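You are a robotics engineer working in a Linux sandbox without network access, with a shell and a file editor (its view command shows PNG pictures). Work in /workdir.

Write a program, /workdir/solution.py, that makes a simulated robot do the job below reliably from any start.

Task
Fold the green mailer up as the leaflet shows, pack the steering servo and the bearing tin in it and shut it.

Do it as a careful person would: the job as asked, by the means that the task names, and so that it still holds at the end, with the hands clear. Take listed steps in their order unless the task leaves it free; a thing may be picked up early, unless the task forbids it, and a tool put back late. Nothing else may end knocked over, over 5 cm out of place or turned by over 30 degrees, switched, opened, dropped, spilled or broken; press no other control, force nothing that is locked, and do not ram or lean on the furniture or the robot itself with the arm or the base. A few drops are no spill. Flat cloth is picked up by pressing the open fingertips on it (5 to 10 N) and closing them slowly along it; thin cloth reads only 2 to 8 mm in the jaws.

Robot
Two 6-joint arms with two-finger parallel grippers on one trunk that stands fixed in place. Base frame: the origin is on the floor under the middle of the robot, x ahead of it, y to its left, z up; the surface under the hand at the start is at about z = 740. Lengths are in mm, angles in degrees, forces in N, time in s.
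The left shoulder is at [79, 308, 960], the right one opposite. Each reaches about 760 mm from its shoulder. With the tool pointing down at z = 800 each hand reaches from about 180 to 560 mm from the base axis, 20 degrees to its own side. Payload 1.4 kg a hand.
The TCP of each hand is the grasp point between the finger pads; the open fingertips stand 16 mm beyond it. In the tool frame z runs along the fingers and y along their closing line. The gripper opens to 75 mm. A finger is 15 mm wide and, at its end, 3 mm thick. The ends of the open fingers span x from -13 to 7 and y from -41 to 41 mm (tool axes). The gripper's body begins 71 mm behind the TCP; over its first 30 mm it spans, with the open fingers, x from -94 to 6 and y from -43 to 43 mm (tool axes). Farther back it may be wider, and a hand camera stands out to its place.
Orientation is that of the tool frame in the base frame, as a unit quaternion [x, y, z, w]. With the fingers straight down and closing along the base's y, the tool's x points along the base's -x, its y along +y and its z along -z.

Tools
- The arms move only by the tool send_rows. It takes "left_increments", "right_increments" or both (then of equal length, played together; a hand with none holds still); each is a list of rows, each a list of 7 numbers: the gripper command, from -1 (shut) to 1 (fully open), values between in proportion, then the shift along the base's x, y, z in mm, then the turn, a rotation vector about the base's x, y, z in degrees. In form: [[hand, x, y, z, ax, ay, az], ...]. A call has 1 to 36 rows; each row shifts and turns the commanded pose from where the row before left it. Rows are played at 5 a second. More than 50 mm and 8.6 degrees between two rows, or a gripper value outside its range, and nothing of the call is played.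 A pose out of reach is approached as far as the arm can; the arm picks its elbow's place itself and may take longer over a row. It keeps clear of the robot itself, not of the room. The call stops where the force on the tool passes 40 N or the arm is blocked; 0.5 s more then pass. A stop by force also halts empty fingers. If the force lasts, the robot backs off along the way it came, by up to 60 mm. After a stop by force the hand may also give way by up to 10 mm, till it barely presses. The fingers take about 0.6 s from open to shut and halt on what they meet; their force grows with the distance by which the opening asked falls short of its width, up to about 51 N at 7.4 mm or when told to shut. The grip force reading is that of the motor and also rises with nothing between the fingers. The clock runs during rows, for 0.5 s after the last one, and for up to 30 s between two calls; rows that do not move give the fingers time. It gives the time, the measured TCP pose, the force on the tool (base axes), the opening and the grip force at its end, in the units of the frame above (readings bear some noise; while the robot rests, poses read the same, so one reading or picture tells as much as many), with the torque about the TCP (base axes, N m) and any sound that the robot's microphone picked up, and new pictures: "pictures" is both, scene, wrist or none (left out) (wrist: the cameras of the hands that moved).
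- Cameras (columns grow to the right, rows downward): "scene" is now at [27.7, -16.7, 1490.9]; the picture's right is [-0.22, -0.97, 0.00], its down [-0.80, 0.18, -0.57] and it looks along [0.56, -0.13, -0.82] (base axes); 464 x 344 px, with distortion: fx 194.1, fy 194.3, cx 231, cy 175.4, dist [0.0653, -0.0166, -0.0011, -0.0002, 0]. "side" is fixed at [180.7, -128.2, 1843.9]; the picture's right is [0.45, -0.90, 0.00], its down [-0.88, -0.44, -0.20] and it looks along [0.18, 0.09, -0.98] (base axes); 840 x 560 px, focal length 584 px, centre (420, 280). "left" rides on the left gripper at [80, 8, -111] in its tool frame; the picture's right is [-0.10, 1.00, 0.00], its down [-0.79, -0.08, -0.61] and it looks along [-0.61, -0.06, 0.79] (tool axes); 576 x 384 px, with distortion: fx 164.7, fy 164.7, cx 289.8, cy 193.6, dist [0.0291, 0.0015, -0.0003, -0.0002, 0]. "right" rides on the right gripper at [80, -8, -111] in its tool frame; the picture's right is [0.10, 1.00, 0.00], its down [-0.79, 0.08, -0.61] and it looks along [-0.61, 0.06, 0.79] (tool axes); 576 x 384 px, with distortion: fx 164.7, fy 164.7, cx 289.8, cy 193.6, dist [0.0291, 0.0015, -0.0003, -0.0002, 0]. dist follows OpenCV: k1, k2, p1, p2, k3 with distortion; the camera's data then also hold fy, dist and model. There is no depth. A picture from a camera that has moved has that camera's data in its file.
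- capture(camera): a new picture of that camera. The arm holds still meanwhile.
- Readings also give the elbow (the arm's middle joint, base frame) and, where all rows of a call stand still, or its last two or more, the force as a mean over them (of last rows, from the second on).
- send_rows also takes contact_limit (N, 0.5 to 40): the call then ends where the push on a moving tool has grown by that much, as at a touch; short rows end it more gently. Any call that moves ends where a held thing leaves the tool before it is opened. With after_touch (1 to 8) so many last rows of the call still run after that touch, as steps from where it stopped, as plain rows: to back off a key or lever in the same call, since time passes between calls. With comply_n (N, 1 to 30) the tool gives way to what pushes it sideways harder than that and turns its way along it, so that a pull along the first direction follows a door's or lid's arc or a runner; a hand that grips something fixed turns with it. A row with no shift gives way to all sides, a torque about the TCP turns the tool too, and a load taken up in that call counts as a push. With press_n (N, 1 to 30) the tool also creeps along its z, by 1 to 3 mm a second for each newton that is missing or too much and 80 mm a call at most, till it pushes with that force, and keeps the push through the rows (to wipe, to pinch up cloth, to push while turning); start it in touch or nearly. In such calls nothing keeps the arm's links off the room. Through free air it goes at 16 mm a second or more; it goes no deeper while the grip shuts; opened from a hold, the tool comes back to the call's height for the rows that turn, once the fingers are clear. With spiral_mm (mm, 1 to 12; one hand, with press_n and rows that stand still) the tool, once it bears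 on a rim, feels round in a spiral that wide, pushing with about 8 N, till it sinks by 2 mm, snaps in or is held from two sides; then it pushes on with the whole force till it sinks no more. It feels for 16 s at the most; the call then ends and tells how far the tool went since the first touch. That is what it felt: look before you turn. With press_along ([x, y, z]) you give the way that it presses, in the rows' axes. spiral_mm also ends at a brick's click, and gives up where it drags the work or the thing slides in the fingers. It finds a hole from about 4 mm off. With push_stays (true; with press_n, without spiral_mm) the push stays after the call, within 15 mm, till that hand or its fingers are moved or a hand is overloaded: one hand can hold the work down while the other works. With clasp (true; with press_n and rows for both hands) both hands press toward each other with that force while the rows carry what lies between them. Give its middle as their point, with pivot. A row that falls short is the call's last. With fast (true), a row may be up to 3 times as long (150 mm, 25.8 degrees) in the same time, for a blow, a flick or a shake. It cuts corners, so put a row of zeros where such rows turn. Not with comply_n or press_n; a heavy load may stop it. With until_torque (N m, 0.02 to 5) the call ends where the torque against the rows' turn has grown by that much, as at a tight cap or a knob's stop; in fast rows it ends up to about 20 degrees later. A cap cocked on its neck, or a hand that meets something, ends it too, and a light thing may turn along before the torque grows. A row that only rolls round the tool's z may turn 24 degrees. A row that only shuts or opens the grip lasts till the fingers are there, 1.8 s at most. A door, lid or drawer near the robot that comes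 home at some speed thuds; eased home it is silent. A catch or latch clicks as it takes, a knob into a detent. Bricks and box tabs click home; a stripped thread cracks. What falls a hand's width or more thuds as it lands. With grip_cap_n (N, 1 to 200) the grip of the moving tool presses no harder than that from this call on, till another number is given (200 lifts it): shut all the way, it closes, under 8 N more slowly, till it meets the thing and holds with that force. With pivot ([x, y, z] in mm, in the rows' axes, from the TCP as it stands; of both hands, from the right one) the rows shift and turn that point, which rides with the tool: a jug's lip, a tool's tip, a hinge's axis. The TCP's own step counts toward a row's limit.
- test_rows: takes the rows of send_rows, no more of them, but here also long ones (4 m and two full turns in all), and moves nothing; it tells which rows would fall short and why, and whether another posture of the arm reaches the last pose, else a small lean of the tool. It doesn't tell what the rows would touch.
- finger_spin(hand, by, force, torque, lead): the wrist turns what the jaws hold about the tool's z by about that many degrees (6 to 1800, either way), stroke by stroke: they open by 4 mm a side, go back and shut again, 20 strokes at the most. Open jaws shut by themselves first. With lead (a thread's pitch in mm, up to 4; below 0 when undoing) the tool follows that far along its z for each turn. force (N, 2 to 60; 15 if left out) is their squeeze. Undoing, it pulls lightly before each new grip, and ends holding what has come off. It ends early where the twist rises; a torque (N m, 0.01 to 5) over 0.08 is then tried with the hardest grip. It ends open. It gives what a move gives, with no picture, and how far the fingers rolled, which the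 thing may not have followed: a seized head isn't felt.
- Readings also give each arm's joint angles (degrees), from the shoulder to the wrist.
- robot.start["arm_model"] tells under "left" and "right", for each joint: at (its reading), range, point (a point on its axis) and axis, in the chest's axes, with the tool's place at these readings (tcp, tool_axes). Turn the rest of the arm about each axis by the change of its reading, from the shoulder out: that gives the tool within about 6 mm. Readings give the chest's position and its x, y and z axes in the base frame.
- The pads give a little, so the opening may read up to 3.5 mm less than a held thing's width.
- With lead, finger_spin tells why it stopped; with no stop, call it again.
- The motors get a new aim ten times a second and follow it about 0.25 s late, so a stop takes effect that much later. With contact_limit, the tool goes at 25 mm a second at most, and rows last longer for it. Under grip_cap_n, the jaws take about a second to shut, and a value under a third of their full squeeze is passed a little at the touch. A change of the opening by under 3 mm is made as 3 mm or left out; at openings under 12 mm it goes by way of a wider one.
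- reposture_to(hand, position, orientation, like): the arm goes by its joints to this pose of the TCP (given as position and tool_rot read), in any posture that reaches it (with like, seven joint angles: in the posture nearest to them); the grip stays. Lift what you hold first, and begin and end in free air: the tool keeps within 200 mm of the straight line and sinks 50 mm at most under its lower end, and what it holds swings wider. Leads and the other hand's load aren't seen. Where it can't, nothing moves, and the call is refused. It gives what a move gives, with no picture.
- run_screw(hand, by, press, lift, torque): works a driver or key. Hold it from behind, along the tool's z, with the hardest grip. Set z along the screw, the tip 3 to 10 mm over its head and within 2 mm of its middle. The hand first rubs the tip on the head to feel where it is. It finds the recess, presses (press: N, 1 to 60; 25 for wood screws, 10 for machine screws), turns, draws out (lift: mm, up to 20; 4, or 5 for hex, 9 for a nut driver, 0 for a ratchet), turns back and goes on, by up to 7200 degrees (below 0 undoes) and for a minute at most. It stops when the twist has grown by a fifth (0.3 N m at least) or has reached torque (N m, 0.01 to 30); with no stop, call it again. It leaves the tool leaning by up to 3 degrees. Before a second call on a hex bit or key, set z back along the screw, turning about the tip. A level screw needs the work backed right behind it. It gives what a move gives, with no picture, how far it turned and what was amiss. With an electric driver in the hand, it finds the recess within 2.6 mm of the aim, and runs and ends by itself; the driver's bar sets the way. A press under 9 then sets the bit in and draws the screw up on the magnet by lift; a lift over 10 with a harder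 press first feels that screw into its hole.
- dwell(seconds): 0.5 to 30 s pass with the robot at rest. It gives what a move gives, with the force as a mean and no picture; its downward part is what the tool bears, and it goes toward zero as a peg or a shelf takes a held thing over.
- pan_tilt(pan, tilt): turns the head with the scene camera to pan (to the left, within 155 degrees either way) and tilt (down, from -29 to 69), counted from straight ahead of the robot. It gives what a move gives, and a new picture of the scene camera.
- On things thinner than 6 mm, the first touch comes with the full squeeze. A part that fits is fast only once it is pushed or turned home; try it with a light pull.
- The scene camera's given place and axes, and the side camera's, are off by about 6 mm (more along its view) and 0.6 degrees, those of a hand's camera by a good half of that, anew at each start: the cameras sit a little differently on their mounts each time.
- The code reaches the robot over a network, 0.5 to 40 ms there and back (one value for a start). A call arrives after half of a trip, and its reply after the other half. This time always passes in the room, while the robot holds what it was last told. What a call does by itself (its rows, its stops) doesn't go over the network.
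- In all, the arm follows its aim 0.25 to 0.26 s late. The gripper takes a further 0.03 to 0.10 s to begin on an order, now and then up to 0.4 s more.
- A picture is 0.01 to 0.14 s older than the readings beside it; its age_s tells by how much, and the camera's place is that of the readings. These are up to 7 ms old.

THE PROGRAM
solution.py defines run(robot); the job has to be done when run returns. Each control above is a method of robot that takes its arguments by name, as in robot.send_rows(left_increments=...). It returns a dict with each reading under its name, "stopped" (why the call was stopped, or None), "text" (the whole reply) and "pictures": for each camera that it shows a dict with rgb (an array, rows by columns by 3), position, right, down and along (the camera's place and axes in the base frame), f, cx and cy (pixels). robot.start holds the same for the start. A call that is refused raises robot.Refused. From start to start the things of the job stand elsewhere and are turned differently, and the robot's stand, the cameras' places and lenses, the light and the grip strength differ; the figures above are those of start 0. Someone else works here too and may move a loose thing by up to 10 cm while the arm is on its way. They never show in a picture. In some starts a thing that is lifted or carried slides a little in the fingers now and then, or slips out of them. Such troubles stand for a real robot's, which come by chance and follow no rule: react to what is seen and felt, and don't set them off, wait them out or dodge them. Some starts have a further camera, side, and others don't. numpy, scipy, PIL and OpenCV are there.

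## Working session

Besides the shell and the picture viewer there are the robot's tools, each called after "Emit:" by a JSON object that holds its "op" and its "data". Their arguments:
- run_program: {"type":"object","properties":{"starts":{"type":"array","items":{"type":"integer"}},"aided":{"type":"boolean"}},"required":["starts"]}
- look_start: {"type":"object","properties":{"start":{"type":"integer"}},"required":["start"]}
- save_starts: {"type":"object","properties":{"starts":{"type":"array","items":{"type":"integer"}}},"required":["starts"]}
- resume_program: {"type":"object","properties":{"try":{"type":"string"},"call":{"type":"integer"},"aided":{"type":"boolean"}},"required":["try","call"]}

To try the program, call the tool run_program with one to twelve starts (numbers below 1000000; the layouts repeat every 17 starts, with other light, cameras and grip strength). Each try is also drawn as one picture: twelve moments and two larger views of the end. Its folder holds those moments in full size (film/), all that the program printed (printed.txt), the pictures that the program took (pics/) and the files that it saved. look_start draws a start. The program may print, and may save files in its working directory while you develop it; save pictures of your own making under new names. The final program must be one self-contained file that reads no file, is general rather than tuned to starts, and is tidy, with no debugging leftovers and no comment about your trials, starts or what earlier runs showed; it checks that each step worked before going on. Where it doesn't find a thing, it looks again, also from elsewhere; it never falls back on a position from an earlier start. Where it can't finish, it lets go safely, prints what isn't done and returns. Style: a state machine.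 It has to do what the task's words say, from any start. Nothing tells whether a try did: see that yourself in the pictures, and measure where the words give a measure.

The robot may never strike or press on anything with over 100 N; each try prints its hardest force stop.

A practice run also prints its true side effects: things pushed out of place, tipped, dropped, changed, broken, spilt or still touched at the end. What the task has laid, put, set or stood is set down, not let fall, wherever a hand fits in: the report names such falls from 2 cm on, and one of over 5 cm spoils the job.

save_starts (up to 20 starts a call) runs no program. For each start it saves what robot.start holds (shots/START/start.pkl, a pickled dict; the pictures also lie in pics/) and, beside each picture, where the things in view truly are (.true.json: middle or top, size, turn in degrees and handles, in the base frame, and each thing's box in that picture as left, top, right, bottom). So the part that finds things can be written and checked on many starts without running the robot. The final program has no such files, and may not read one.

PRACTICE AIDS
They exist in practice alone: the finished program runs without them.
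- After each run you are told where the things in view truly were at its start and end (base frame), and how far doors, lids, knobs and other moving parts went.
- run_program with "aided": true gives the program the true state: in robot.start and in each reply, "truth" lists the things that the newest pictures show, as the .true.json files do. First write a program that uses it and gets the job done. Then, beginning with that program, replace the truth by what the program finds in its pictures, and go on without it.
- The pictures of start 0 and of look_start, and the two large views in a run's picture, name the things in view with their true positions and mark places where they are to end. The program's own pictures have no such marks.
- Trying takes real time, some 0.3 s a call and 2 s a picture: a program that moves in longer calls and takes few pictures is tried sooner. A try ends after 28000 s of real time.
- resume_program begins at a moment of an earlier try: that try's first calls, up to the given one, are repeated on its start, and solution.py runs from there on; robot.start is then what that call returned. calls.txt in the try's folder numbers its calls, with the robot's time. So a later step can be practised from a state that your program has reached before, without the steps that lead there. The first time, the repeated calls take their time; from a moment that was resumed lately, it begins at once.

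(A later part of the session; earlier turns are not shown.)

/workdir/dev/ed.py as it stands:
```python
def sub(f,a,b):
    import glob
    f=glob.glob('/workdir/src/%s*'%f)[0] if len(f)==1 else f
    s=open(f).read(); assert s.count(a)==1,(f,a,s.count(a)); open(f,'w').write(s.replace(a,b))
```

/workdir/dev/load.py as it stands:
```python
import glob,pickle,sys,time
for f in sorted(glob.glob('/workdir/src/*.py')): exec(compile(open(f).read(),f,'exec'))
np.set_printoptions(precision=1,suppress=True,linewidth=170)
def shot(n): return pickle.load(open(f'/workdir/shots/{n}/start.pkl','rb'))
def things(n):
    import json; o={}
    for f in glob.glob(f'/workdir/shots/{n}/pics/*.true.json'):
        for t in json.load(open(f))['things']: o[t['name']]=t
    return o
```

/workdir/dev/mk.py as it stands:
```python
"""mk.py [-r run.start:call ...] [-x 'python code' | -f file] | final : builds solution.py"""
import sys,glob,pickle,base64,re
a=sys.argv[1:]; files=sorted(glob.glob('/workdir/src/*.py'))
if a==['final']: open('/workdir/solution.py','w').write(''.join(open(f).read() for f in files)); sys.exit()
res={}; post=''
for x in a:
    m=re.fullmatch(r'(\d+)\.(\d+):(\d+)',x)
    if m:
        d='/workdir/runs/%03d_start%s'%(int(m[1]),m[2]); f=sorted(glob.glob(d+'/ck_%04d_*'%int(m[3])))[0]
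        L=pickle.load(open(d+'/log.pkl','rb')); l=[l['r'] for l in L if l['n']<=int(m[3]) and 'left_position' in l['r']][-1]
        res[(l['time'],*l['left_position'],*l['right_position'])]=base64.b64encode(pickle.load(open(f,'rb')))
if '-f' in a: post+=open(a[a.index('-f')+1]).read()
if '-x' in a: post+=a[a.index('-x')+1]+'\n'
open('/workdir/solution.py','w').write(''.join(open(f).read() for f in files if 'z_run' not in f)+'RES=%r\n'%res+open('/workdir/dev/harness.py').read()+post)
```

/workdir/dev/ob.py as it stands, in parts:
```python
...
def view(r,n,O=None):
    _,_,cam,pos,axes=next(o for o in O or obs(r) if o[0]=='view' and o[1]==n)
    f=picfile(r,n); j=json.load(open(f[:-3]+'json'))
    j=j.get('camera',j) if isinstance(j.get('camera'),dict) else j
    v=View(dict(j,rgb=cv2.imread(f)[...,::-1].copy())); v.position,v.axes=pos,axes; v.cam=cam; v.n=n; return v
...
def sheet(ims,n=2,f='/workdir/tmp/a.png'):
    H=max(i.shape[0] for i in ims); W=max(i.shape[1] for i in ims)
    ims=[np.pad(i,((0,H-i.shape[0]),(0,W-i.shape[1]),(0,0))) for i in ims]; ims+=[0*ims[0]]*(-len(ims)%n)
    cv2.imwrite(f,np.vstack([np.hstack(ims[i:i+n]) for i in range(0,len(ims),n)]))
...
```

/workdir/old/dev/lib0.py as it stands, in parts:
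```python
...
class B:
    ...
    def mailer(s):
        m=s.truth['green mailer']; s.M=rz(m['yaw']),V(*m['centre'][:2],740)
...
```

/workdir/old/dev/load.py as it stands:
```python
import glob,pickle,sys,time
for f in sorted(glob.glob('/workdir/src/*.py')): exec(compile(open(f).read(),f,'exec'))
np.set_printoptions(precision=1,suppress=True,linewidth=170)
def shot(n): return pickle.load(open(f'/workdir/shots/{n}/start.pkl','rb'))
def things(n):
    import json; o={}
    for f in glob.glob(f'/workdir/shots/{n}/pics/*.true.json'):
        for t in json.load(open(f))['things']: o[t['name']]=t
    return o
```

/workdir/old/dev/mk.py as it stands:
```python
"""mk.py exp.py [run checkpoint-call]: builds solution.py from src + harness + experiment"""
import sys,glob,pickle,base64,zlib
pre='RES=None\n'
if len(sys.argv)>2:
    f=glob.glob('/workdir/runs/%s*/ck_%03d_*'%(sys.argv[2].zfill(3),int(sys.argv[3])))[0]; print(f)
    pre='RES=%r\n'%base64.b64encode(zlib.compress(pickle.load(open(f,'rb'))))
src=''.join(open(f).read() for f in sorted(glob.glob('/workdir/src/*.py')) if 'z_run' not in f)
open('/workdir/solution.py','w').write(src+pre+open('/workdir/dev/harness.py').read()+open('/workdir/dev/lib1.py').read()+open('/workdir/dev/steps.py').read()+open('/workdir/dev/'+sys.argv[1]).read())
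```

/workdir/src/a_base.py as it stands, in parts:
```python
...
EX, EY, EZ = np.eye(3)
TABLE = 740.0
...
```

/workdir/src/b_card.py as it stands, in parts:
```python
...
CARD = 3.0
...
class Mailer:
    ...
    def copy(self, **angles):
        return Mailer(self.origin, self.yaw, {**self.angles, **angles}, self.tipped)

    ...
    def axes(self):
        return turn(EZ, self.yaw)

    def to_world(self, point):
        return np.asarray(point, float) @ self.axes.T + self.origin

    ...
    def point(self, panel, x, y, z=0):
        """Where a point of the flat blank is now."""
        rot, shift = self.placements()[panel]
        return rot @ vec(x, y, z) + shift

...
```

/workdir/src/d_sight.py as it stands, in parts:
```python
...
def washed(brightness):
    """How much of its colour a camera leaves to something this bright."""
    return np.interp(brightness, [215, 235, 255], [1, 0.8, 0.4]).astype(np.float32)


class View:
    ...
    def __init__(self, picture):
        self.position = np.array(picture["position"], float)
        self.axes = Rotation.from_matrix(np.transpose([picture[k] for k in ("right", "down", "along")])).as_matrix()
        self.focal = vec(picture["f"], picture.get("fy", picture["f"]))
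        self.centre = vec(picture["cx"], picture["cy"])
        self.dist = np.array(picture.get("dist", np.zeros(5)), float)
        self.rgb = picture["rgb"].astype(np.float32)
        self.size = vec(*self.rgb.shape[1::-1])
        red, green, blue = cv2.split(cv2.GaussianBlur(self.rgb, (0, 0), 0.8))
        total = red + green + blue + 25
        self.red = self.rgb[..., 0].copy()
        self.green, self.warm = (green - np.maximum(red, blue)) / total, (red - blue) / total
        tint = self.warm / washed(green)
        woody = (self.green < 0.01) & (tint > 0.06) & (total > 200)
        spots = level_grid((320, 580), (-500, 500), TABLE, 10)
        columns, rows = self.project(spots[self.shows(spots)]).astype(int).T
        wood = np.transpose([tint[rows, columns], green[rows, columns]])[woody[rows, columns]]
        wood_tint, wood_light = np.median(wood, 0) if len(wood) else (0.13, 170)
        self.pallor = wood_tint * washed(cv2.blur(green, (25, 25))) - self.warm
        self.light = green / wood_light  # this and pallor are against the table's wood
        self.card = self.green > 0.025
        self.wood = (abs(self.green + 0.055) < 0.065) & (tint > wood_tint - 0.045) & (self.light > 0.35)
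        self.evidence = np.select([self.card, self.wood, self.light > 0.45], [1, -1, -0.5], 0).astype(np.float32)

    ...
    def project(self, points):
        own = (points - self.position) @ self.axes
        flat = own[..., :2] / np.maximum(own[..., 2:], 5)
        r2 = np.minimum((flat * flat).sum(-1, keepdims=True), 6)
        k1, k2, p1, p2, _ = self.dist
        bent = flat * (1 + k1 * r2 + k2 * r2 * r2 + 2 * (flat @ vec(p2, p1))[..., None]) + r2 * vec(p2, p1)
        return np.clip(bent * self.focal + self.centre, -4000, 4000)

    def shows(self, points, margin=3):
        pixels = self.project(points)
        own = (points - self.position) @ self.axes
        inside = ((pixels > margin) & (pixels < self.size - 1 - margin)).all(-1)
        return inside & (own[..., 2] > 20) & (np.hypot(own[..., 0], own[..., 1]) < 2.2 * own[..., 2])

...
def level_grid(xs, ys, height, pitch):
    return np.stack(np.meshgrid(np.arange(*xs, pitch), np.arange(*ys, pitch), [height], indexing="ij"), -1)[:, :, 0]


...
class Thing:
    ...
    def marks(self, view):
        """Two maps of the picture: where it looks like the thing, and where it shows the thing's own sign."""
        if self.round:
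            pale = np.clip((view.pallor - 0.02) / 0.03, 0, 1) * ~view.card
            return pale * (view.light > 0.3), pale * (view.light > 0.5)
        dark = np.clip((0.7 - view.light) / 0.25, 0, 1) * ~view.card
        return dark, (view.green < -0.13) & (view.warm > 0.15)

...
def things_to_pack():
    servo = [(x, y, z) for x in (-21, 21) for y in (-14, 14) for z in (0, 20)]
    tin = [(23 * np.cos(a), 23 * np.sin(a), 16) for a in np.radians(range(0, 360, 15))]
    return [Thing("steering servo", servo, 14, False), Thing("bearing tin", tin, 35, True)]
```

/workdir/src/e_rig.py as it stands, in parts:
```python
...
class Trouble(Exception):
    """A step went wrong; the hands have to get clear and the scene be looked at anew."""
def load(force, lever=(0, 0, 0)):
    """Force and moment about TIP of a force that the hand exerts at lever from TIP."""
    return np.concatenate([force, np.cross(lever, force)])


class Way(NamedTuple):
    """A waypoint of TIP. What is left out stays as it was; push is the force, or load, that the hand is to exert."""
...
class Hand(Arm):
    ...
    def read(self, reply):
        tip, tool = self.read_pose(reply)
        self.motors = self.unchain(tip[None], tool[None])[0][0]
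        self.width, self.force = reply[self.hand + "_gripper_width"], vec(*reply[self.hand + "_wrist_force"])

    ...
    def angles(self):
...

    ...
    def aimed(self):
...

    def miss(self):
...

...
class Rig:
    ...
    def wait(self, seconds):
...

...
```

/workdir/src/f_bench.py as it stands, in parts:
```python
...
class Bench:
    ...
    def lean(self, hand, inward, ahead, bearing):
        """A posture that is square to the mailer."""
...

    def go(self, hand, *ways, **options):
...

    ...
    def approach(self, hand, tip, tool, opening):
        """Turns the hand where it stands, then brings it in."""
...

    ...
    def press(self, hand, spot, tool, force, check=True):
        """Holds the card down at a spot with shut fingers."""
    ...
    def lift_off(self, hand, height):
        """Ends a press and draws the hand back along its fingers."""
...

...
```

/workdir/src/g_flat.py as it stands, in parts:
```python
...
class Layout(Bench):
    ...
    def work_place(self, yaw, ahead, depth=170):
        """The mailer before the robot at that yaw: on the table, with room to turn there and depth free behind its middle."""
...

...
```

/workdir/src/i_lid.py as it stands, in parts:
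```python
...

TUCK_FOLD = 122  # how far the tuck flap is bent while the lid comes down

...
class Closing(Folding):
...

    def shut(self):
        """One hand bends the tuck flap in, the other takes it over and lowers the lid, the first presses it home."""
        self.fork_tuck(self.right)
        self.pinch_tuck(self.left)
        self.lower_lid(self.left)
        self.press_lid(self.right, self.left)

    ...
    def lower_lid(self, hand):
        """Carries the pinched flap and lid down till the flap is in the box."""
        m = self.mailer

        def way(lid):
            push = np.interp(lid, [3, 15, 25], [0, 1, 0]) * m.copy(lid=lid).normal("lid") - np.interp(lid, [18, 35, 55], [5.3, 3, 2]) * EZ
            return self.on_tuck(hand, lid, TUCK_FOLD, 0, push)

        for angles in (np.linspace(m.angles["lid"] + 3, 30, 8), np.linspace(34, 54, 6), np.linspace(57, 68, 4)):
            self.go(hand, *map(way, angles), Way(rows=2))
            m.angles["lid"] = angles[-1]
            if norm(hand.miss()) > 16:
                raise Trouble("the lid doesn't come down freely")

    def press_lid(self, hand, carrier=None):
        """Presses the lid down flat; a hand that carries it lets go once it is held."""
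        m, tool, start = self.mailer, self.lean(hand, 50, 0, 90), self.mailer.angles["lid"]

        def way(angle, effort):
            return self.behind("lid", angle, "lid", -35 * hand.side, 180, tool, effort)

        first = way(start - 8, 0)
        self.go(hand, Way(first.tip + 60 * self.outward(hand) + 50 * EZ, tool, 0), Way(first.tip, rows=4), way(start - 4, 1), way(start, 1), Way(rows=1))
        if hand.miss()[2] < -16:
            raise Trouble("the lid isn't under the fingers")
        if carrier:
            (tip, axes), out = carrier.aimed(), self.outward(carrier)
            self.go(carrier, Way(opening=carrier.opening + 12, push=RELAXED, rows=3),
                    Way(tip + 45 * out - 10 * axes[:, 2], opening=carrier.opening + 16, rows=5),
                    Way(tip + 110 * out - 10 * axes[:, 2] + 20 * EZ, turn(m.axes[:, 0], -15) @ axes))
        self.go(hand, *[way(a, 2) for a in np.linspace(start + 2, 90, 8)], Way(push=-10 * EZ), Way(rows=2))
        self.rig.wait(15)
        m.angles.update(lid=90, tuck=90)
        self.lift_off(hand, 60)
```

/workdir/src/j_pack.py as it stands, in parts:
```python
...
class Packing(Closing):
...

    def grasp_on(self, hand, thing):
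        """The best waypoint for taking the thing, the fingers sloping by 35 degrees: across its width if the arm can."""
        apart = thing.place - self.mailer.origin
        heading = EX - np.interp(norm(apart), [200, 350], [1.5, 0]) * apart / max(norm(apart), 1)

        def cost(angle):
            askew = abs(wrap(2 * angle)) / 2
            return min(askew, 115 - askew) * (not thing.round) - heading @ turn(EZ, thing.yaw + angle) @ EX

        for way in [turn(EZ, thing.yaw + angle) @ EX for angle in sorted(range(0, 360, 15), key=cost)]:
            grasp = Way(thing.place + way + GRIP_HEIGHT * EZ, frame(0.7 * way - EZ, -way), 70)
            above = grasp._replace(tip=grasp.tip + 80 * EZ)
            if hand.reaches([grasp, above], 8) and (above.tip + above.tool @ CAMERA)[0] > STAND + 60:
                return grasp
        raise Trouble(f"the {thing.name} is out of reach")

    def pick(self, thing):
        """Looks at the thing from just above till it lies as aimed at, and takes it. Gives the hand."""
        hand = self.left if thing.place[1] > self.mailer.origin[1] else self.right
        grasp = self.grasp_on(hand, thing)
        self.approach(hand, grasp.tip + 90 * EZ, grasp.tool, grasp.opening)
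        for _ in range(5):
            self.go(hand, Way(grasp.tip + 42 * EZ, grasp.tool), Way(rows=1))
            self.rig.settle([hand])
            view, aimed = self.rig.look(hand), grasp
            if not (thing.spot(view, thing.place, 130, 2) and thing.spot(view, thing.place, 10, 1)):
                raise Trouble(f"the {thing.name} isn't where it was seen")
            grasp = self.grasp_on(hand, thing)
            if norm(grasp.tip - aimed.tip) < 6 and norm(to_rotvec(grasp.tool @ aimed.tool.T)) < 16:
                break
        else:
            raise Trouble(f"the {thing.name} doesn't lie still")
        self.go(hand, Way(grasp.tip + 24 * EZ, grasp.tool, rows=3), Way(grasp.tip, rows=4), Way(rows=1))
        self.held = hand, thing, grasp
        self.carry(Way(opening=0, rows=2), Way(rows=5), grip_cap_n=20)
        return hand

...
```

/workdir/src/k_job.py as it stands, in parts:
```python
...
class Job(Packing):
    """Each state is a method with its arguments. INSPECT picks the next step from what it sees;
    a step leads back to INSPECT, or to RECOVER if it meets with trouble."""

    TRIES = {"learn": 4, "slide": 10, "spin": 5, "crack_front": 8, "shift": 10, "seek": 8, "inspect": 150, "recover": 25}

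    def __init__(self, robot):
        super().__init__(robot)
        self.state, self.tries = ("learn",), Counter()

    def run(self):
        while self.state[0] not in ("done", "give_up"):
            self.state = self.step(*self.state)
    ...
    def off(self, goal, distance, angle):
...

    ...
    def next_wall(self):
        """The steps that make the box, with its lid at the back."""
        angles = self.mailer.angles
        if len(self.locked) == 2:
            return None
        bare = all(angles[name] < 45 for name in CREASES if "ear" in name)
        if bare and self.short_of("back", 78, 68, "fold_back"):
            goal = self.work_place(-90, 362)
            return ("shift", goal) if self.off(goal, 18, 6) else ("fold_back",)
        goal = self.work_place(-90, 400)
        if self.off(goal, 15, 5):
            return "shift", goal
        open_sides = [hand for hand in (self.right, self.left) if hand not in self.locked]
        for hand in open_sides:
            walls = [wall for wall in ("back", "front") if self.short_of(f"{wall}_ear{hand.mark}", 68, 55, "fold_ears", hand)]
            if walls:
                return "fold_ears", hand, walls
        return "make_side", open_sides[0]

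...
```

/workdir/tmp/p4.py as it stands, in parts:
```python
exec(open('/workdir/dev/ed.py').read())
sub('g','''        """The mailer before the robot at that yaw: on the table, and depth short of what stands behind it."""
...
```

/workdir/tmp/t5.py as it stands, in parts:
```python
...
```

View /workdir/tmp/a.png

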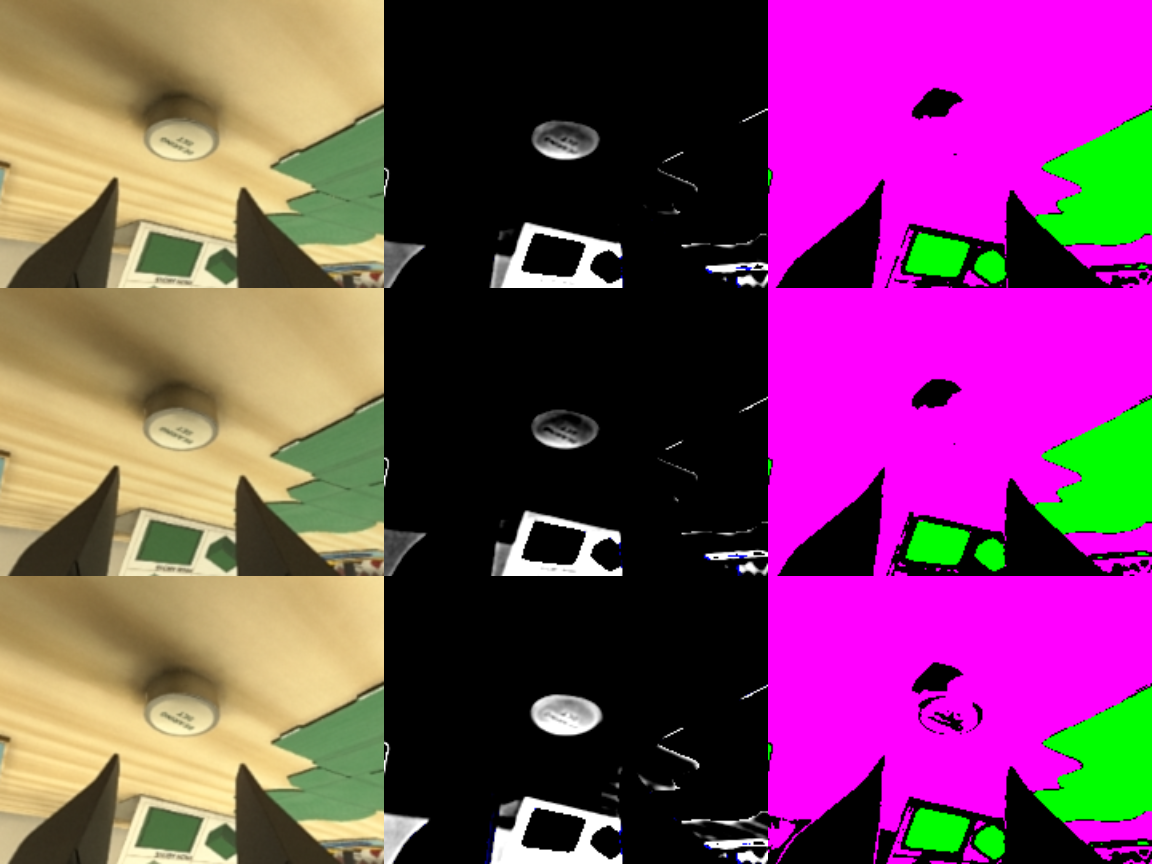

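```bash
cd /workdir && export OMP_NUM_THREADS=1 && time python3 dev/reg.py s 73 74 75 | cut -c1-120 | tail -32; cat > tmp/e.py <<'E'
exec(open('/workdir/dev/ed.py').read())
sub('d','''        columns, rows = self.project(spots[self.shows(spots)]).astype(int).T
        wood = np.transpose([tint[rows, columns], green[rows, columns]])[woody[rows, columns]]
''','''        spots = spots[np.argsort(norm(spots - self.position, axis=1))]
        columns, rows = self.project(spots[self.shows(spots)]).astype(int).T
        wood = np.transpose([tint[rows, columns], green[rows, columns]])[woody[rows, columns]][:500]
''')
E
python3 tmp/e.py; python3 dev/reg.py s 73 74 75 | cut -c1-120 | tail -32
```

```text
73.21 446 spot beari 75 0.43 [ 0.7 -3. ]
73.24 441 spot steer 75 0.58 [22.2  1.5]
73.24 462 spot beari 75 0.40 [ 1.4 -4.1]
73.28 429 spot steer 10 0.77 [-7.5 -2.6]
73.29 40 spot steer 600 0.68 [-13.   9.]
73.29 40 spot beari 600 0.69 [-27.  14.]
73.31 428 spot steer 10 0.80 [-8.4  4.3]
74.41 32 spot steer 600 0.59 [-13.  -3.]
74.42 30 spot beari 600 0.73 [  8. -27.]
74.48 42 spot steer 600 0.56 [-15.  -1.]
75.34 32 spot steer 600 0.64 [ 9. 12.]
75.34 32 spot beari 600 0.75 [20.  8.]
75.38 52 spot steer 130 0.33 [-0.9 -4.6]
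75.38 468 spot steer 10 0.75 [-7.9 -0.6]
75.40 109 spot beari 130 0.38 [-0.4 -0.1]
75.40 126 spot beari 130 0.30 [-0.4 -0.1]
75.48 42 spot steer 600 0.56 [-15.  -1.]
75.49 42 spot steer 600 0.70 [-15.   1.]
75.49 42 spot beari 600 0.71 [-13.   6.]
75.50 42 spot steer 600 0.65 [-15. -11.]
75.50 453 spot steer 130 0.57 [-15.5   1.9]
75.50 453 spot steer 10 0.62 [-10.5  -0.1]
75.50 458 spot steer 130 0.58 [-16.5  -0.1]
75.50 458 spot steer 10 0.60 [-15.5  -0.1]
('b', 10) 46 match 0.68..0.84 err mean 2.4 max 6
('b', 75) 24 match 0.40..0.73 err mean 2.5 max 5
('b', 130) 48 match 0.30..0.80 err mean 2.5 max 6
('b', 600) 28 match 0.68..0.73 err mean 10.1 max 30
('s', 10) 65 match 0.60..0.78 err mean 4.6 max 15
('s', 75) 24 match 0.58..0.75 err mean 8.0 max 22
('s', 130) 66 match 0.33..0.76 err mean 5.0 max 16
('s', 600) 27 match 0.54..0.66 err mean 9.9 max 19
74.41 32 spot steer 600 0.58 [-13.  -3.]
74.42 30 spot beari 600 0.73 [  8. -27.]
74.42 464 spot beari 130 0.45 [-1.3  0.4]
74.42 464 spot beari 10 0.47 [-1.3  0.4]
74.48 42 spot steer 600 0.49 [-15.  -1.]
75.34 32 spot steer 600 0.64 [ 9. 12.]
75.34 32 spot beari 600 0.72 [20.  8.]
75.38 52 spot steer 130 0.33 [-0.9 -4.6]
75.38 468 spot steer 10 0.80 [-7.9  0.4]
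75.40 109 spot beari 130 0.17 [-0.4 -0.1]
75.40 126 spot beari 130 0.18 [-0.4 -0.1]
75.40 147 spot beari 130 0.18 [ 1.6 -0.1]
75.40 147 spot beari 10 0.19 [ 1.6 -1.1]
75.46 68 spot beari 130 0.43 [-2.7  0.3]
75.46 68 spot beari 10 0.44 [-1.7  0.3]
75.48 42 spot steer 600 0.49 [-15.  -1.]
75.48 452 spot beari 130 0.35 [-2.4 -0. ]
75.48 452 spot beari 10 0.36 [-2.4 -0. ]
75.49 42 spot steer 600 0.66 [-15.   1.]
75.49 42 spot beari 600 0.76 [-13.   6.]
75.50 42 spot steer 600 0.61 [-15. -11.]
75.50 453 spot steer 130 0.56 [-13.5   1.9]
75.50 453 spot steer 10 0.61 [-11.5  -0.1]
75.50 458 spot steer 10 0.60 [-14.5   1.9]
('b', 10) 46 match 0.18..0.73 err mean 2.4 max 6
('b', 75) 24 match 0.41..0.73 err mean 2.7 max 8
('b', 130) 48 match 0.17..0.69 err mean 2.5 max 6
('b', 600) 28 match 0.66..0.73 err mean 10.1 max 30
('s', 10) 65 match 0.60..0.79 err mean 4.6 max 15
('s', 75) 24 match 0.57..0.75 err mean 8.0 max 22
('s', 130) 66 match 0.33..0.77 err mean 4.8 max 14
('s', 600) 27 match 0.49..0.63 err mean 9.9 max 19
real	0m26.874s
user	0m46.503s
sys	0m1.311s
```

```bash
cd /workdir && export OMP_NUM_THREADS=1 && cp old/src_075/d_sight.py src/ && cat > tmp/g3.py <<'E'
exec(open('/workdir/dev/ob.py').read())
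for r,n in (('75.40',109),('75.40',147),('75.48',452),('74.42',464),('75.46',68)):
    v=view(r,n); red,green,blue=cv2.split(cv2.GaussianBlur(v.rgb,(0,0),.8)); total=red+green+blue+25; tint=v.warm/washed(green); woody=(v.green<.01)&(tint>.06)&(total>200)
    sp=level_grid((320,580),(-500,500),TABLE,10); c,rw=v.project(sp[v.shows(sp)]).astype(int).T; w=np.transpose([tint[rw,c],green[rw,c]])[woody[rw,c]]
    print(r,n,len(w),' '.join('%d:%d/%.3f'%(g,(k:=(w[:,1]>=g)&(w[:,1]<g+30)).sum(),np.median(w[k,0]) if k.any() else 0) for g in range(45,255,30)))
E
python3 tmp/g3.py; cat > tmp/e.py <<'E'
exec(open('/workdir/dev/ed.py').read())
sub('d','''        wood_tint, wood_light = np.median(wood, 0) if len(wood) else (0.13, 170)
''','''        lit = wood[wood[:, 1] > 0.55 * np.percentile(wood[:, 1], 90)] if len(wood) else [(0.13, 170)]
        wood_tint, wood_light = np.median(lit, 0)
''')
E
python3 tmp/e.py; python3 dev/reg.py s 73 74 75 | cut -c1-120 | grep -v " 600 0.[5-7]" | tail -22
```

```text
75.40 109 1200 45:7/0.213 75:28/0.194 105:39/0.197 135:86/0.171 165:176/0.157 195:588/0.140 225:276/0.130
75.40 147 1176 45:6/0.219 75:20/0.190 105:35/0.195 135:87/0.176 165:130/0.158 195:474/0.149 225:424/0.153
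75.48 452 1020 45:9/0.172 75:40/0.167 105:68/0.159 135:161/0.152 165:535/0.142 195:207/0.125 225:0/0.000
74.42 464 821 45:4/0.174 75:15/0.178 105:42/0.160 135:87/0.156 165:328/0.150 195:345/0.124 225:0/0.000
75.46 68 426 45:4/0.180 75:18/0.168 105:72/0.166 135:111/0.164 165:217/0.138 195:4/0.105 225:0/0.000
73.21 52 spot steer 10 0.80 [-4.8  5.4]
73.21 409 spot steer 10 0.73 [-7.8 -0.6]
73.21 446 spot beari 75 0.42 [-1.3 -3. ]
73.24 441 spot steer 75 0.58 [22.2  1.5]
73.24 462 spot beari 75 0.40 [ 7.4 -4.1]
73.28 429 spot steer 10 0.76 [-7.5 -2.6]
73.31 428 spot steer 10 0.80 [-8.4  4.3]
75.38 52 spot steer 130 0.33 [-0.9 -4.6]
75.38 468 spot steer 10 0.75 [-7.9 -0.6]
75.40 109 spot beari 130 0.35 [-0.4 -0.1]
75.40 126 spot beari 130 0.25 [-0.4 -0.1]
75.50 453 spot steer 130 0.57 [-13.5   1.9]
75.50 453 spot steer 10 0.62 [-10.5  -0.1]
75.50 458 spot steer 10 0.60 [-14.5  -0.1]
('b', 10) 46 match 0.66..0.83 err mean 2.4 max 6
('b', 75) 24 match 0.40..0.73 err mean 2.7 max 8
('b', 130) 48 match 0.25..0.79 err mean 2.5 max 6
('b', 600) 28 match 0.68..0.73 err mean 10.1 max 30
('s', 10) 65 match 0.60..0.78 err mean 4.6 max 14
('s', 75) 24 match 0.58..0.75 err mean 8.0 max 22
('s', 130) 66 match 0.33..0.76 err mean 4.8 max 14
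('s', 600) 27 match 0.54..0.66 err mean 9.9 max 19
```

```bash
cd /workdir && export OMP_NUM_THREADS=1 && cp old/src_075/d_sight.py src/ && grep -n pallor src/*.py | cut -c1-120; cat > tmp/e.py <<'E'
exec(open('/workdir/dev/ed.py').read())
sub('d','''            pale = np.clip((view.pallor - 0.02) / 0.03, 0, 1) * ~view.card
''','''            nearby, share = [cv2.blur(np.float32(image), (101, 101)) for image in (view.pallor * view.wood, view.wood)]
            pale = np.clip((view.pallor - nearby / (share + 0.05) - 0.02) / 0.03, 0, 1) * ~view.card
''')
E
python3 tmp/e.py; python3 dev/reg.py s 65 70 73 74 75 | cut -c1-120 | grep -v " 600 0.[5-7]" | grep -v "spot steer" | tail -22
```

```text
src/d_sight.py:29:        self.pallor = wood_tint * washed(cv2.blur(green, (25, 25))) - self.warm
src/d_sight.py:30:        self.light = green / wood_light  # this and pallor are against the table's wood
src/d_sight.py:293:            pale = np.clip((view.pallor - 0.02) / 0.03, 0, 1) * ~view.card
70.2 646 spot beari 130 0.19 [-65.5 656.2]
70.2 655 spot beari 600 0.38 [286.5 -81.8]
70.4 66 spot beari 130 0.19 [12.8  1.9]
70.4 567 spot beari 75 0.14 [ 30.9 -58.1]
70.8 793 spot beari 75 0.03 [  0.7 -20.3]
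70.8 797 spot beari 600 0.35 [ 261.1 -260.6]
70.8 799 spot beari 250 0.16 [182.1 495.4]
70.8 801 spot beari 250 0.13 [192.1 355.4]
70.8 803 spot beari 250 0.14 [ 3.1 -1.6]
70.8 806 spot beari 250 0.37 [ 257.1 -266.6]
73.21 446 spot beari 75 0.44 [-1.3 -3. ]
73.24 462 spot beari 75 0.40 [ 1.4 -4.1]
75.34 32 spot beari 600 0.81 [20.  8.]
('b', 10) 68 match 0.80..0.89 err mean 2.6 max 6
('b', 75) 51 match 0.01..0.71 err mean 5.1 max 69
('b', 130) 74 match 0.19..0.85 err mean 27.5 max 659
('b', 250) 48 match 0.13..0.22 err mean 354.7 max 528
('b', 600) 58 match 0.32..0.68 err mean 78.3 max 372
('s', 10) 93 match 0.60..0.78 err mean 4.5 max 15
('s', 75) 81 match 0.51..0.73 err mean 7.5 max 22
('s', 130) 96 match -0.00..0.75 err mean 7.7 max 140
('s', 600) 45 match 0.49..0.65 err mean 9.1 max 19
```

```bash
cd /workdir && cat > tmp/g2.py <<'E'
exec(open('/workdir/dev/ob.py').read())
ims=[]; th=things_to_pack()[0]
for r,n in (('75.50',453),('75.50',458),('75.38',468)):
    v=view(r,n); like,sign=th.marks(v)
    ims+= [cv2.resize(x[40:220,180:420],None,fx=1.6,fy=1.6) for x in (v.rgb[...,::-1].astype('uint8'),np.dstack([like,sign,sign]).__mul__(255).astype('uint8'))]
for r,n in (('75.49',524),('75.49',525),('75.49',526)):
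    v=view(r,n); h,w=v.rgb.shape[:2]; ims.append(cv2.resize(v.rgb[...,::-1].astype('uint8')[h//2-110:h//2+70,w//2-120:w//2+120],None,fx=1.6,fy=1.6))
sheet(ims,3)
E
python3 tmp/g2.py; for s in 34 37 38 40 43 44 46 48 50 49; do n=$(grep " shut" runs/075_start$s/log.txt | head -1 | cut -d' ' -f1); e=$(tail -1 runs/075_start$s/log.txt | cut -d' ' -f1); echo -n "$s: "; python3 tmp/t5.py 75.$s $n $e lower_lid press_lid | tail -n +4 | head -4 | sed -E 's/ r\([^)]*\)//; s/^[0-9]+ [a-z_]+ +//; s/ w[0-9]+ *//' | tr '\n' '|'; echo; done
```

```text
34: L(-37,-27,77) e(0,-4,-1) F(1,1,4)|R(38,-8,90) e(3,-4,-3) F(1,1,3)|L(-157,-11,110) e(-2,15,6) F(1,1,-2)|R(36,-16,65) e(1,-4,-3) F(1,-1,11)|
37: L(-34,-24,79) e(3,-2,0) F(-2,0,5)|R(36,-4,92) e(1,0,-1) F(1,0,3)|L(-159,-15,108) e(-4,11,5) F(1,0,-3)|R(34,-13,66) e(-1,-1,-2) F(1,-0,11)|
38: L(-35,-22,82) e(2,1,4) F(-1,-1,4)|R(35,-1,95) e(0,3,2) F(0,1,4)|L(-157,-9,109) e(-2,17,6) F(1,1,-2)|R(33,-8,67) e(-2,4,-0) F(1,-1,11)|
40: L(-39,-24,77) e(-2,-1,-1) F(-0,1,4)|R(36,-4,90) e(1,-0,-3) F(1,1,4)|L(-156,-11,109) e(-1,15,6) F(0,0,-3)|R(34,-13,65) e(-1,-1,-2) F(-0,-0,12)|
43: L(-35,-26,77) e(2,-3,-1) F(-0,0,4)|R(39,-7,90) e(3,-3,-3) F(2,1,3)|L(-157,-10,112) e(-2,17,9) F(1,1,-3)|R(36,-12,65) e(1,-0,-2) F(-0,-0,11)|
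44: L(-37,-27,75) e(0,-4,-3) F(-0,0,6)|R(40,-9,89) e(5,-5,-4) F(2,1,3)|L(-158,-12,107) e(-3,14,4) F(2,1,-2)|R(36,-17,65) e(1,-5,-3) F(1,1,11)|
46: L(-36,-27,77) e(1,-5,-1) F(1,0,4)|R(36,-9,91) e(1,-5,-2) F(0,1,2)|L(-156,-11,110) e(-1,15,7) F(1,-0,-3)|R(34,-17,64) e(-1,-5,-4) F(1,-1,11)|
48: L(-38,-24,81) e(-1,-1,3) F(-1,-1,7)|R(35,-3,92) e(-0,1,-1) F(1,1,4)|L(-158,-12,109) e(-3,15,7) F(0,0,-2)|R(33,-9,66) e(-2,3,-1) F(1,-1,10)|
50: L(-36,-25,77) e(1,-3,-1) F(-2,0,4)|R(37,-5,90) e(2,-1,-3) F(1,2,2)|L(-155,-9,110) e(0,17,7) F(1,1,-3)|R(35,-12,65) e(0,0,-3) F(0,-1,10)|
49: L(-35,-21,83) e(2,2,5) F(-0,0,5)|R(33,-5,95) e(-2,-0,2) F(1,2,3)|L(-157,-8,111) e(-2,18,8) F(2,0,-2)|R(32,1,70) e(-3,13,2) F(1,3,11)|
```

View /workdir/tmp/a.png

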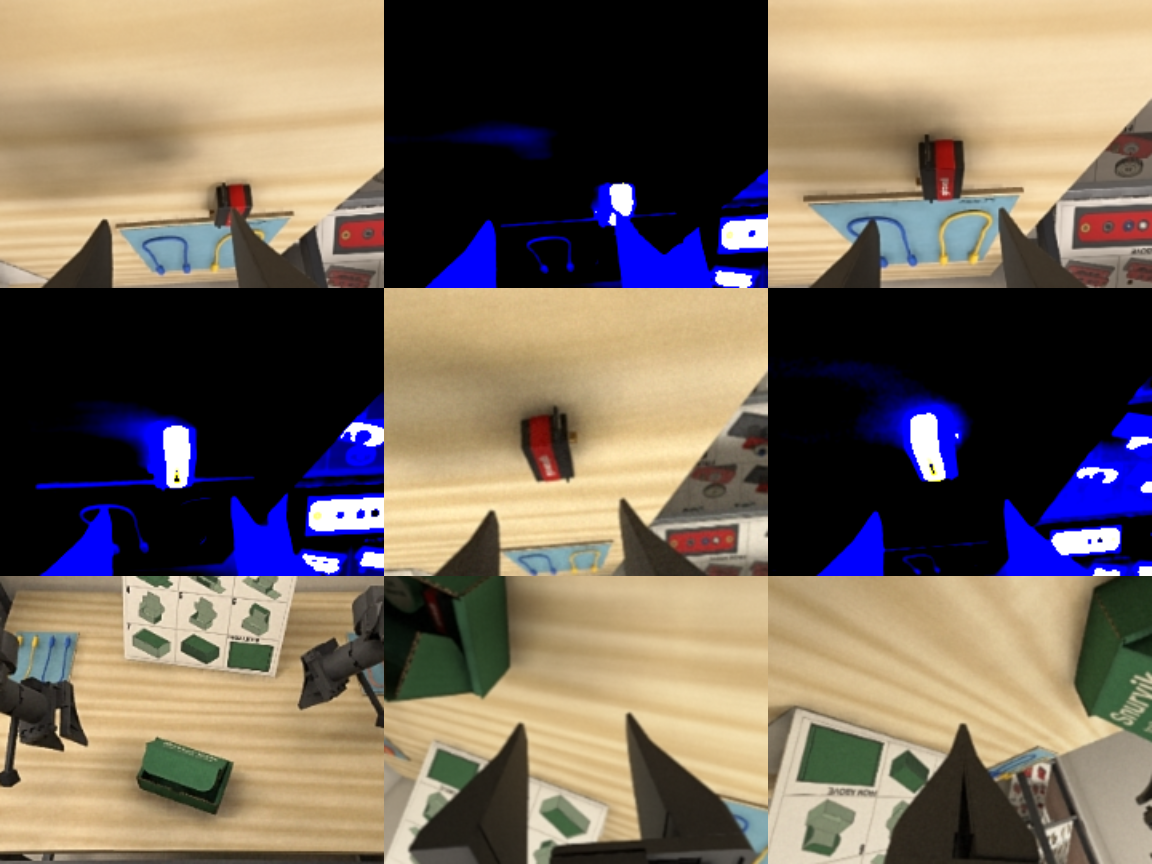

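```bash
cd /workdir && cat > tmp/e.py <<'E'
exec(open('/workdir/dev/ed.py').read())
sub('j','''    def grasp_on(self, hand, thing):
        """The best waypoint for taking the thing, the fingers sloping by 35 degrees: across its width if the arm can."""
        apart = thing.place - self.mailer.origin
        heading = EX - np.interp(norm(apart), [200, 350], [1.5, 0]) * apart / max(norm(apart), 1)

''','''    def grasp_on(self, hand, thing, heading):
        """A waypoint for taking the thing, across its width if the arm can, with the fingers sloping toward heading."""

''')
sub('j','''        grasp = self.grasp_on(hand, thing)
        self.approach(''','''        apart = thing.place - self.mailer.origin
        grasp = self.grasp_on(hand, thing, EX - np.interp(norm(apart), [200, 350], [1.5, 0]) * apart / max(norm(apart), 1))
        self.approach(''')
sub('j','''            grasp = self.grasp_on(hand, thing)
''','''            grasp = self.grasp_on(hand, thing, aimed.tool[:, 2])
''')
sub('k','"seek": 8, ','"seek": 8, "clear": 6, "pack": 6, ')
sub('i','''                raise Trouble("the lid doesn't come down freely")
''','''                raise Trouble("the lid doesn't come down freely")
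        for _ in range(3):
            if hand.miss()[2] > -0.5:
                self.go(hand, Way(push=hand.push - load(1.5 * EZ), rows=2), Way(rows=2))
''')
sub('i','way(start - 4, 1), way(start, 1), Way(rows=1))','way(start - 4, 1), way(start, 2), Way(rows=1))')
sub('i','''    def shut(self):''','''    def open_lid(self):
        """Pushes a lid that has sprung half open back by the tuck flap's edge, so that it can be shut anew."""
        m, hand, holder = self.mailer, self.right, self.left
        start, tool = m.angles["lid"], self.lean(hand, 40, 0, 90)

        def way(lid, force, gap=0):
            edge = m.copy(lid=lid).point("tuck", 0, 270.5, CARD / 2)
            return Way(edge + 24 * tool[:, 2] - (6 + gap) * m.axes[:, 1], tool, push=force * m.axes[:, 1], rows=1)

        self.press(holder, m.to_world([-87 * holder.side, -42, 62]), self.lean(holder, 45, 0, 0), 10)
        first = way(start, 0, 18)
        self.approach(hand, first.tip - 70 * tool[:, 2], tool, 0)
        self.go(hand, Way(first.tip, rows=4), way(start, 0)._replace(rows=3))
        self.go(hand, *[way(a, 2) for a in np.linspace(start - 2, OPEN, 24)], Way(rows=2))
        self.rig.wait(12)
        m.angles["lid"] = 0
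        self.go(hand, *[way(a, 0) for a in np.linspace(OPEN + 4, 16, 10)], Way(way(16, 0, 12).tip - 70 * tool[:, 2]))
        self.lift_off(holder, 40)

    def shut(self):''')
sub('i','TUCK_FOLD = 122','OPEN = -30\nTUCK_FOLD = 122')
sub('k','''        goal = self.work_place(-90, 400)
        if self.off(goal, 20, 6) and angles["lid"] < 15:''','''        if angles["lid"] > 15:
            return ("open_lid",)
        goal = self.work_place(-90, 400)
        if self.off(goal, 20, 6):''')
E
python3 tmp/e.py; python3 dev/mk.py 75.49:526 -x "TRACE=('open_lid','press','lift_off')
def patch(job): job.state=job.next_lid(); job.things[0].narrowest=14
STOP=lambda job: job.tries['recover',]>=2 or (job.tries['open_lid',]>=1 and job.state[0] not in('inspect','recover'))"; tail -3 runs/075_start49/calls.txt
```

```text
524 1152.9 s capture
525 1153.0 s capture
526 1153.0 s capture
```

Emit:
{"op": "resume_program", "data": {"try": "075_start49", "call": 526, "aided": true}}

```text
start 49: the program ran to its end; ended at 1194 s after 21 calls; force stops 0; side effects: none; picture: runs/076_start49/film.png
truly, at the start (base frame, mm): green mailer middle [364.0, -44.0, 741.0], turned -73.0 degrees; steering servo middle [481.0, 223.0, 750.0], turned -75.0 degrees; green mailer inside top [367.0, -43.0, 743.0], turned -73.0 degrees; bearing tin middle [467.0, -410.0, 748.0], turned -74.0 degrees; green mailer left front ear middle [252.0, 37.0, 741.0], turned to -0.0 degrees (shut 90.0, open 0.0); green mailer right front ear middle [318.0, -175.0, 741.0], turned to -0.0 degrees (shut 90.0, open 0.0); green mailer right wall top middle [409.0, -191.0, 741.0], turned to 0.0 degrees (shut 90.0, open 0.0); green mailer left wall top middle [318.0, 102.0, 741.0],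 turned to 0.0 degrees (shut 90.0, open 0.0); green mailer left outer wall middle [328.0, 71.0, 741.0], turned to -0.0 degrees (shut 90.0, open 0.0); green mailer right outer wall middle [400.0, -159.0, 741.0], turned to -0.0 degrees (shut 90.0, open 0.0); green mailer right inner wall middle [419.0, -221.0, 741.0], turned to 0.0 degrees (shut 90.0, open 0.0); green mailer left inner wall middle [308.0, 133.0, 741.0], turned to 0.0 degrees (shut 90.0, open 0.0); green mailer front wall middle [284.0, -69.0, 741.0], turned to 0.0 degrees (shut 90.0, open 0.0); green mailer left back ear middle [409.0, 86.0, 741.0], turned to 0.0 degrees (shut 90.0, open 0.0); green mailer right back ear middle [475.0, -126.0, 741.0], turned to 0.0 degrees (shut 90.0, open 0.0); green mailer back wall middle [443.0, -19.0, 741.0], turned to -0.0 degrees (shut 90.0, open 0.0)
truly, at the end (base frame, mm): green mailer middle [368.0, 7.0, 741.0], turned -110.0 degrees; steering servo middle [384.0, 29.0, 753.0], turned -17.0 degrees; green mailer inside top [372.0, 5.0, 743.0], turned -110.0 degrees; bearing tin middle [361.0, -21.0, 751.0], turned -95.0 degrees; green mailer left wall top middle [398.0, 89.0, 801.0], turned to 83.8 degrees (shut 90.0, open 0.0); green mailer left front ear middle [370.0, 99.0, 770.0], turned to 89.5 degrees (shut 90.0, open 0.0); green mailer left lid wing middle [430.0, 66.0, 855.0], turned to 95.3 degrees (shut 90.0, open 0.0); green mailer left outer wall middle [399.0, 92.0, 771.0], turned to 89.5 degrees (shut 90.0, open 0.0); green mailer right lid wing middle [377.0, -79.0, 855.0], turned to 95.2 degrees (shut 90.0, open 0.0); green mailer left inner wall middle [397.0, 85.0, 772.0], turned to 95.4 degrees (shut 90.0, open 0.0); green mailer left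 back ear middle [427.0, 78.0, 770.0], turned to 89.5 degrees (shut 90.0, open 0.0); green mailer right wall top middle [338.0, -76.0, 801.0], turned to 78.3 degrees (shut 90.0, open 0.0); green mailer right outer wall middle [336.0, -79.0, 771.0], turned to 89.6 degrees (shut 90.0, open 0.0); green mailer right inner wall middle [339.0, -72.0, 773.0], turned to 100.8 degrees (shut 90.0, open 0.0); green mailer front wall middle [317.0, 25.0, 771.0], turned to 89.6 degrees (shut 90.0, open 0.0); green mailer lid middle [424.0, -14.0, 853.0], turned to -3.7 degrees (shut 90.0, open 0.0)
truly, parts that move: green mailer left front ear turns from 90 (shut) to 0 (open) degrees: -0 at the start, -11.6 to 142.2 on the way, 89.5 at the end; green mailer right front ear turns from 90 (shut) to 0 (open) degrees: -0 at the start, -11.6 to 139.8 on the way, 89.5 at the end; green mailer right wall top turns from 90 (shut) to 0 (open) degrees: 0 at the start, 0 to 80.2 on the way, 78.3 at the end; green mailer left wall top turns from 90 (shut) to 0 (open) degrees: 0 at the start, -5.9 to 98.2 on the way, 83.8 at the end; green mailer left outer wall turns from 90 (shut) to 0 (open) degrees: -0 at the start, -0.2 to 90.4 on the way, 89.5 at the end; green mailer right outer wall turns from 90 (shut) to 0 (open) degrees: -0 at the start, -0 to 90.4 on the way, 89.6 at the end; green mailer right inner wall turns from 90 (shut) to 0 (open) degrees: 0 at the start, 0 to 112.3 on the way, 100.8 at the end; green mailer left inner wall turns from 90 (shut) to 0 (open) degrees: 0 at the start, -0.5 to 110.7 on the way, 95.4 at the end
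547 END shift
```

```bash
cd /workdir && cat runs/076*/log.txt | cut -c1-170
```

```text
526 open_lid
      530 press:5  L(-85,-42,73) e(2,0,3) r(0,-0,-0) F(1,1,1) w0 (368,7) -110 t0
      533 press:7  L(-82,-41,63) e(5,1,1) r(0,-1,-0) F(0,-1,10) w0 (368,7) -110 t0
      536 open_lid:12  R(-13,-68,99) e(2,-3,-2) r(-0,-1,-0) F(5,-2,-1) w0 (368,7) -110 t0
      538 open_lid:13  R(-18,70,174) e(-3,4,5) r(1,1,-0) F(4,-5,-1) w0 back=88 lid=-29 tuck=67 (368,7) -110 t0
      541 open_lid:16  R(19,-44,205) e(-11,-0,9) r(1,2,0) F(-3,-0,2) w0 lid=-4 tuck=71 (368,7) -110 t0
      543 lift_off:4  L(-123,-34,103) e(-1,8,1) r(1,-0,1) F(0,-0,-1) w0 (368,7) -110 t0
     (356,8) -111 e(0,-0) -0.7 
547 END shift
```

```bash
cd /workdir && python3 dev/mk.py 75.49:526 -x "TRACE=('shift','fork_tuck','pinch_tuck','lower_lid','press_lid')
def patch(job): job.state=job.next_lid()
STOP=lambda job: job.tries['recover',]>=3"
```

```text
(no output)
```

Emit:
{"op": "resume_program", "data": {"try": "075_start49", "call": 526, "aided": true}}

```text
start 49: the program ran to its end; ended at 1305 s after 85 calls; force stops 0; side effects: none; picture: runs/077_start49/film.png
truly, at the start (base frame, mm): green mailer middle [364.0, -44.0, 741.0], turned -73.0 degrees; steering servo middle [481.0, 223.0, 750.0], turned -75.0 degrees; green mailer inside top [367.0, -43.0, 743.0], turned -73.0 degrees; bearing tin middle [467.0, -410.0, 748.0], turned -74.0 degrees; green mailer left front ear middle [252.0, 37.0, 741.0], turned to -0.0 degrees (shut 90.0, open 0.0); green mailer right front ear middle [318.0, -175.0, 741.0], turned to -0.0 degrees (shut 90.0, open 0.0); green mailer right wall top middle [409.0, -191.0, 741.0], turned to 0.0 degrees (shut 90.0, open 0.0);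 green mailer left wall top middle [318.0, 102.0, 741.0], turned to 0.0 degrees (shut 90.0, open 0.0); green mailer left outer wall middle [328.0, 71.0, 741.0], turned to -0.0 degrees (shut 90.0, open 0.0); green mailer right outer wall middle [400.0, -159.0, 741.0], turned to -0.0 degrees (shut 90.0, open 0.0); green mailer right inner wall middle [419.0, -221.0, 741.0], turned to 0.0 degrees (shut 90.0, open 0.0); green mailer left inner wall middle [308.0, 133.0, 741.0], turned to 0.0 degrees (shut 90.0, open 0.0); green mailer front wall middle [284.0, -69.0, 741.0], turned to 0.0 degrees (shut 90.0, open 0.0); green mailer left back ear middle [409.0, 86.0, 741.0], turned to 0.0 degrees (shut 90.0, open 0.0); green mailer right back ear middle [475.0, -126.0, 741.0], turned to 0.0 degrees (shut 90.0, open 0.0); green mailer back wall middle [443.0, -19.0, 741.0], turned to -0.0 degrees (shut 90.0, open 0.0)
truly, at the end (base frame, mm): green mailer middle [407.0, 4.0, 741.0], turned -98.0 degrees; green mailer left wall top middle [419.0, 91.0, 801.0], turned to 83.8 degrees (shut 90.0, open 0.0); green mailer right wall top middle [394.0, -83.0, 801.0], turned to 78.1 degrees (shut 90.0, open 0.0); green mailer left outer wall middle [420.0, 94.0, 771.0], turned to 89.6 degrees (shut 90.0, open 0.0); green mailer right outer wall middle [394.0, -86.0, 771.0], turned to 89.6 degrees (shut 90.0, open 0.0); green mailer left inner wall middle [419.0, 87.0, 772.0], turned to 95.5 degrees (shut 90.0, open 0.0); green mailer right inner wall middle [395.0, -79.0, 773.0], turned to 101.0 degrees (shut 90.0, open 0.0); green mailer right lid wing middle [396.0, -73.0, 777.0], turned to 95.0 degrees (shut 90.0, open 0.0)
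truly, parts that move: green mailer left front ear turns from 90 (shut) to 0 (open) degrees: -0 at the start, -0 to 89.5 on the way, 89.5 at the end; green mailer right front ear turns from 90 (shut) to 0 (open) degrees: -0 at the start, -0 to 89.5 on the way, 89.5 at the end; green mailer right wall top turns from 90 (shut) to 0 (open) degrees: 0 at the start, 0 to 78.3 on the way, 78.1 at the end; green mailer left wall top turns from 90 (shut) to 0 (open) degrees: 0 at the start, 0 to 83.8 on the way, 83.8 at the end; green mailer left outer wall turns from 90 (shut) to 0 (open) degrees: -0 at the start, -0 to 90.4 on the way, 89.6 at the end; green mailer right outer wall turns from 90 (shut) to 0 (open) degrees: -0 at the start, -0 to 89.7 on the way, 89.6 at the end; green mailer right inner wall turns from 90 (shut) to 0 (open) degrees: 0 at the start, 0 to 101 on the way, 101 at the end; green mailer left inner wall turns from 90 (shut) to 0 (open) degrees: 0 at the start, 0 to 95.6 on the way, 95.5 at the end
611 END done
```

```bash
cd /workdir && cat runs/077*/log.txt | sed -E 's/ r\([^)]*\)//; s/ t0$//; s/ +/ /g' | cut -c1-150
```

```text
526 open_lid
 (357,8) -110 e(1,0) -0.5 lid=-4(+0) tuck=70(+2)
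542 shift 
 551 shift:8 L(31,-1,42) e(-1,-0,-0) F(-2,-6,-1) w3 back=89 (409,-2) -90 t1
 (398,0) -90 e(1,1) -0.3 
557 shut
 561 fork_tuck:25 R(39,15,190) e(-3,-2,4) F(-0,-0,3) w30 (409,-2) -90
 567 fork_tuck:29 R(44,15,172) e(1,2,-1) F(-0,3,2) w23 lid=-0 tuck=82 (409,-2) -90
 569 fork_tuck:29 R(44,9,166) e(1,-0,-1) F(-1,3,2) w23 lid=3 tuck=87 (409,-2) -90
 571 fork_tuck:29 R(44,9,162) e(2,-0,-2) F(-1,3,2) w23 tuck=93 (409,-2) -90
 573 fork_tuck:29 R(43,8,158) e(1,-1,-2) F(-1,3,1) w23 tuck=98 (409,-2) -90
 575 fork_tuck:29 R(43,10,153) e(1,-0,-3) F(1,0,5) w23 tuck=106 (409,-2) -90
 578 pinch_tuck:12 L(-35,48,163) e(2,2,-3) F(-1,7,0) w57 (409,-2) -90
 582 pinch_tuck:14 L(-38,40,151) e(-1,-0,0) F(0,2,0) w57 (410,-2) -90
 585 pinch_tuck:20 L(-39,42,139) e(-2,3,-6) F(-0,0,3) w49 lid=8 tuck=119 (416,-1) -93
 587 pinch_tuck:20 L(-39,37,133) e(-2,1,-9) F(1,6,3) w37 lid=10 tuck=130 (415,-1) -92
 589 lower_lid:9 L(-40,0,117) e(-3,-3,-8) F(-1,5,1) w38 back=91 lid=36 tuck=125 (411,-1) -91
 591 lower_lid:9 L(-40,-19,96) e(-3,-2,-1) F(-2,2,1) w39 lid=55 tuck=122 (409,-1) -91
 593 lower_lid:9 L(-39,-24,78) e(-2,-1,-0) F(-1,-0,2) w41 lid=68 tuck=118 (412,-3) -91
 595 lower_lid:15 L(-38,-24,77) e(-1,-2,-1) F(0,0,4) w42 tuck=117 (412,-3) -91
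 596 shut>press_lid>go_ in row 10 (left hand): the held thing left the tool; the commanded pose 
 599 press_lid:8 R(36,-11,87) e(0,-7,-6) F(1,-2,5) w0 lid=72 tuck=113 (411,-2) -91
 601 press_lid:13 L(-157,-20,107) e(-2,6,4) F(1,-1,-3) w57 tuck=102 (407,4) -98
 603 press_lid:16 R(34,-20,63) e(-1,-8,-5) F(1,-0,13) w0 lid=91 tuck=88 (407,4) -98
 (395,6) -99 e(0,1) -0.9 
 !! 611 The mailer is folded, packed and shut.
611 END done
```

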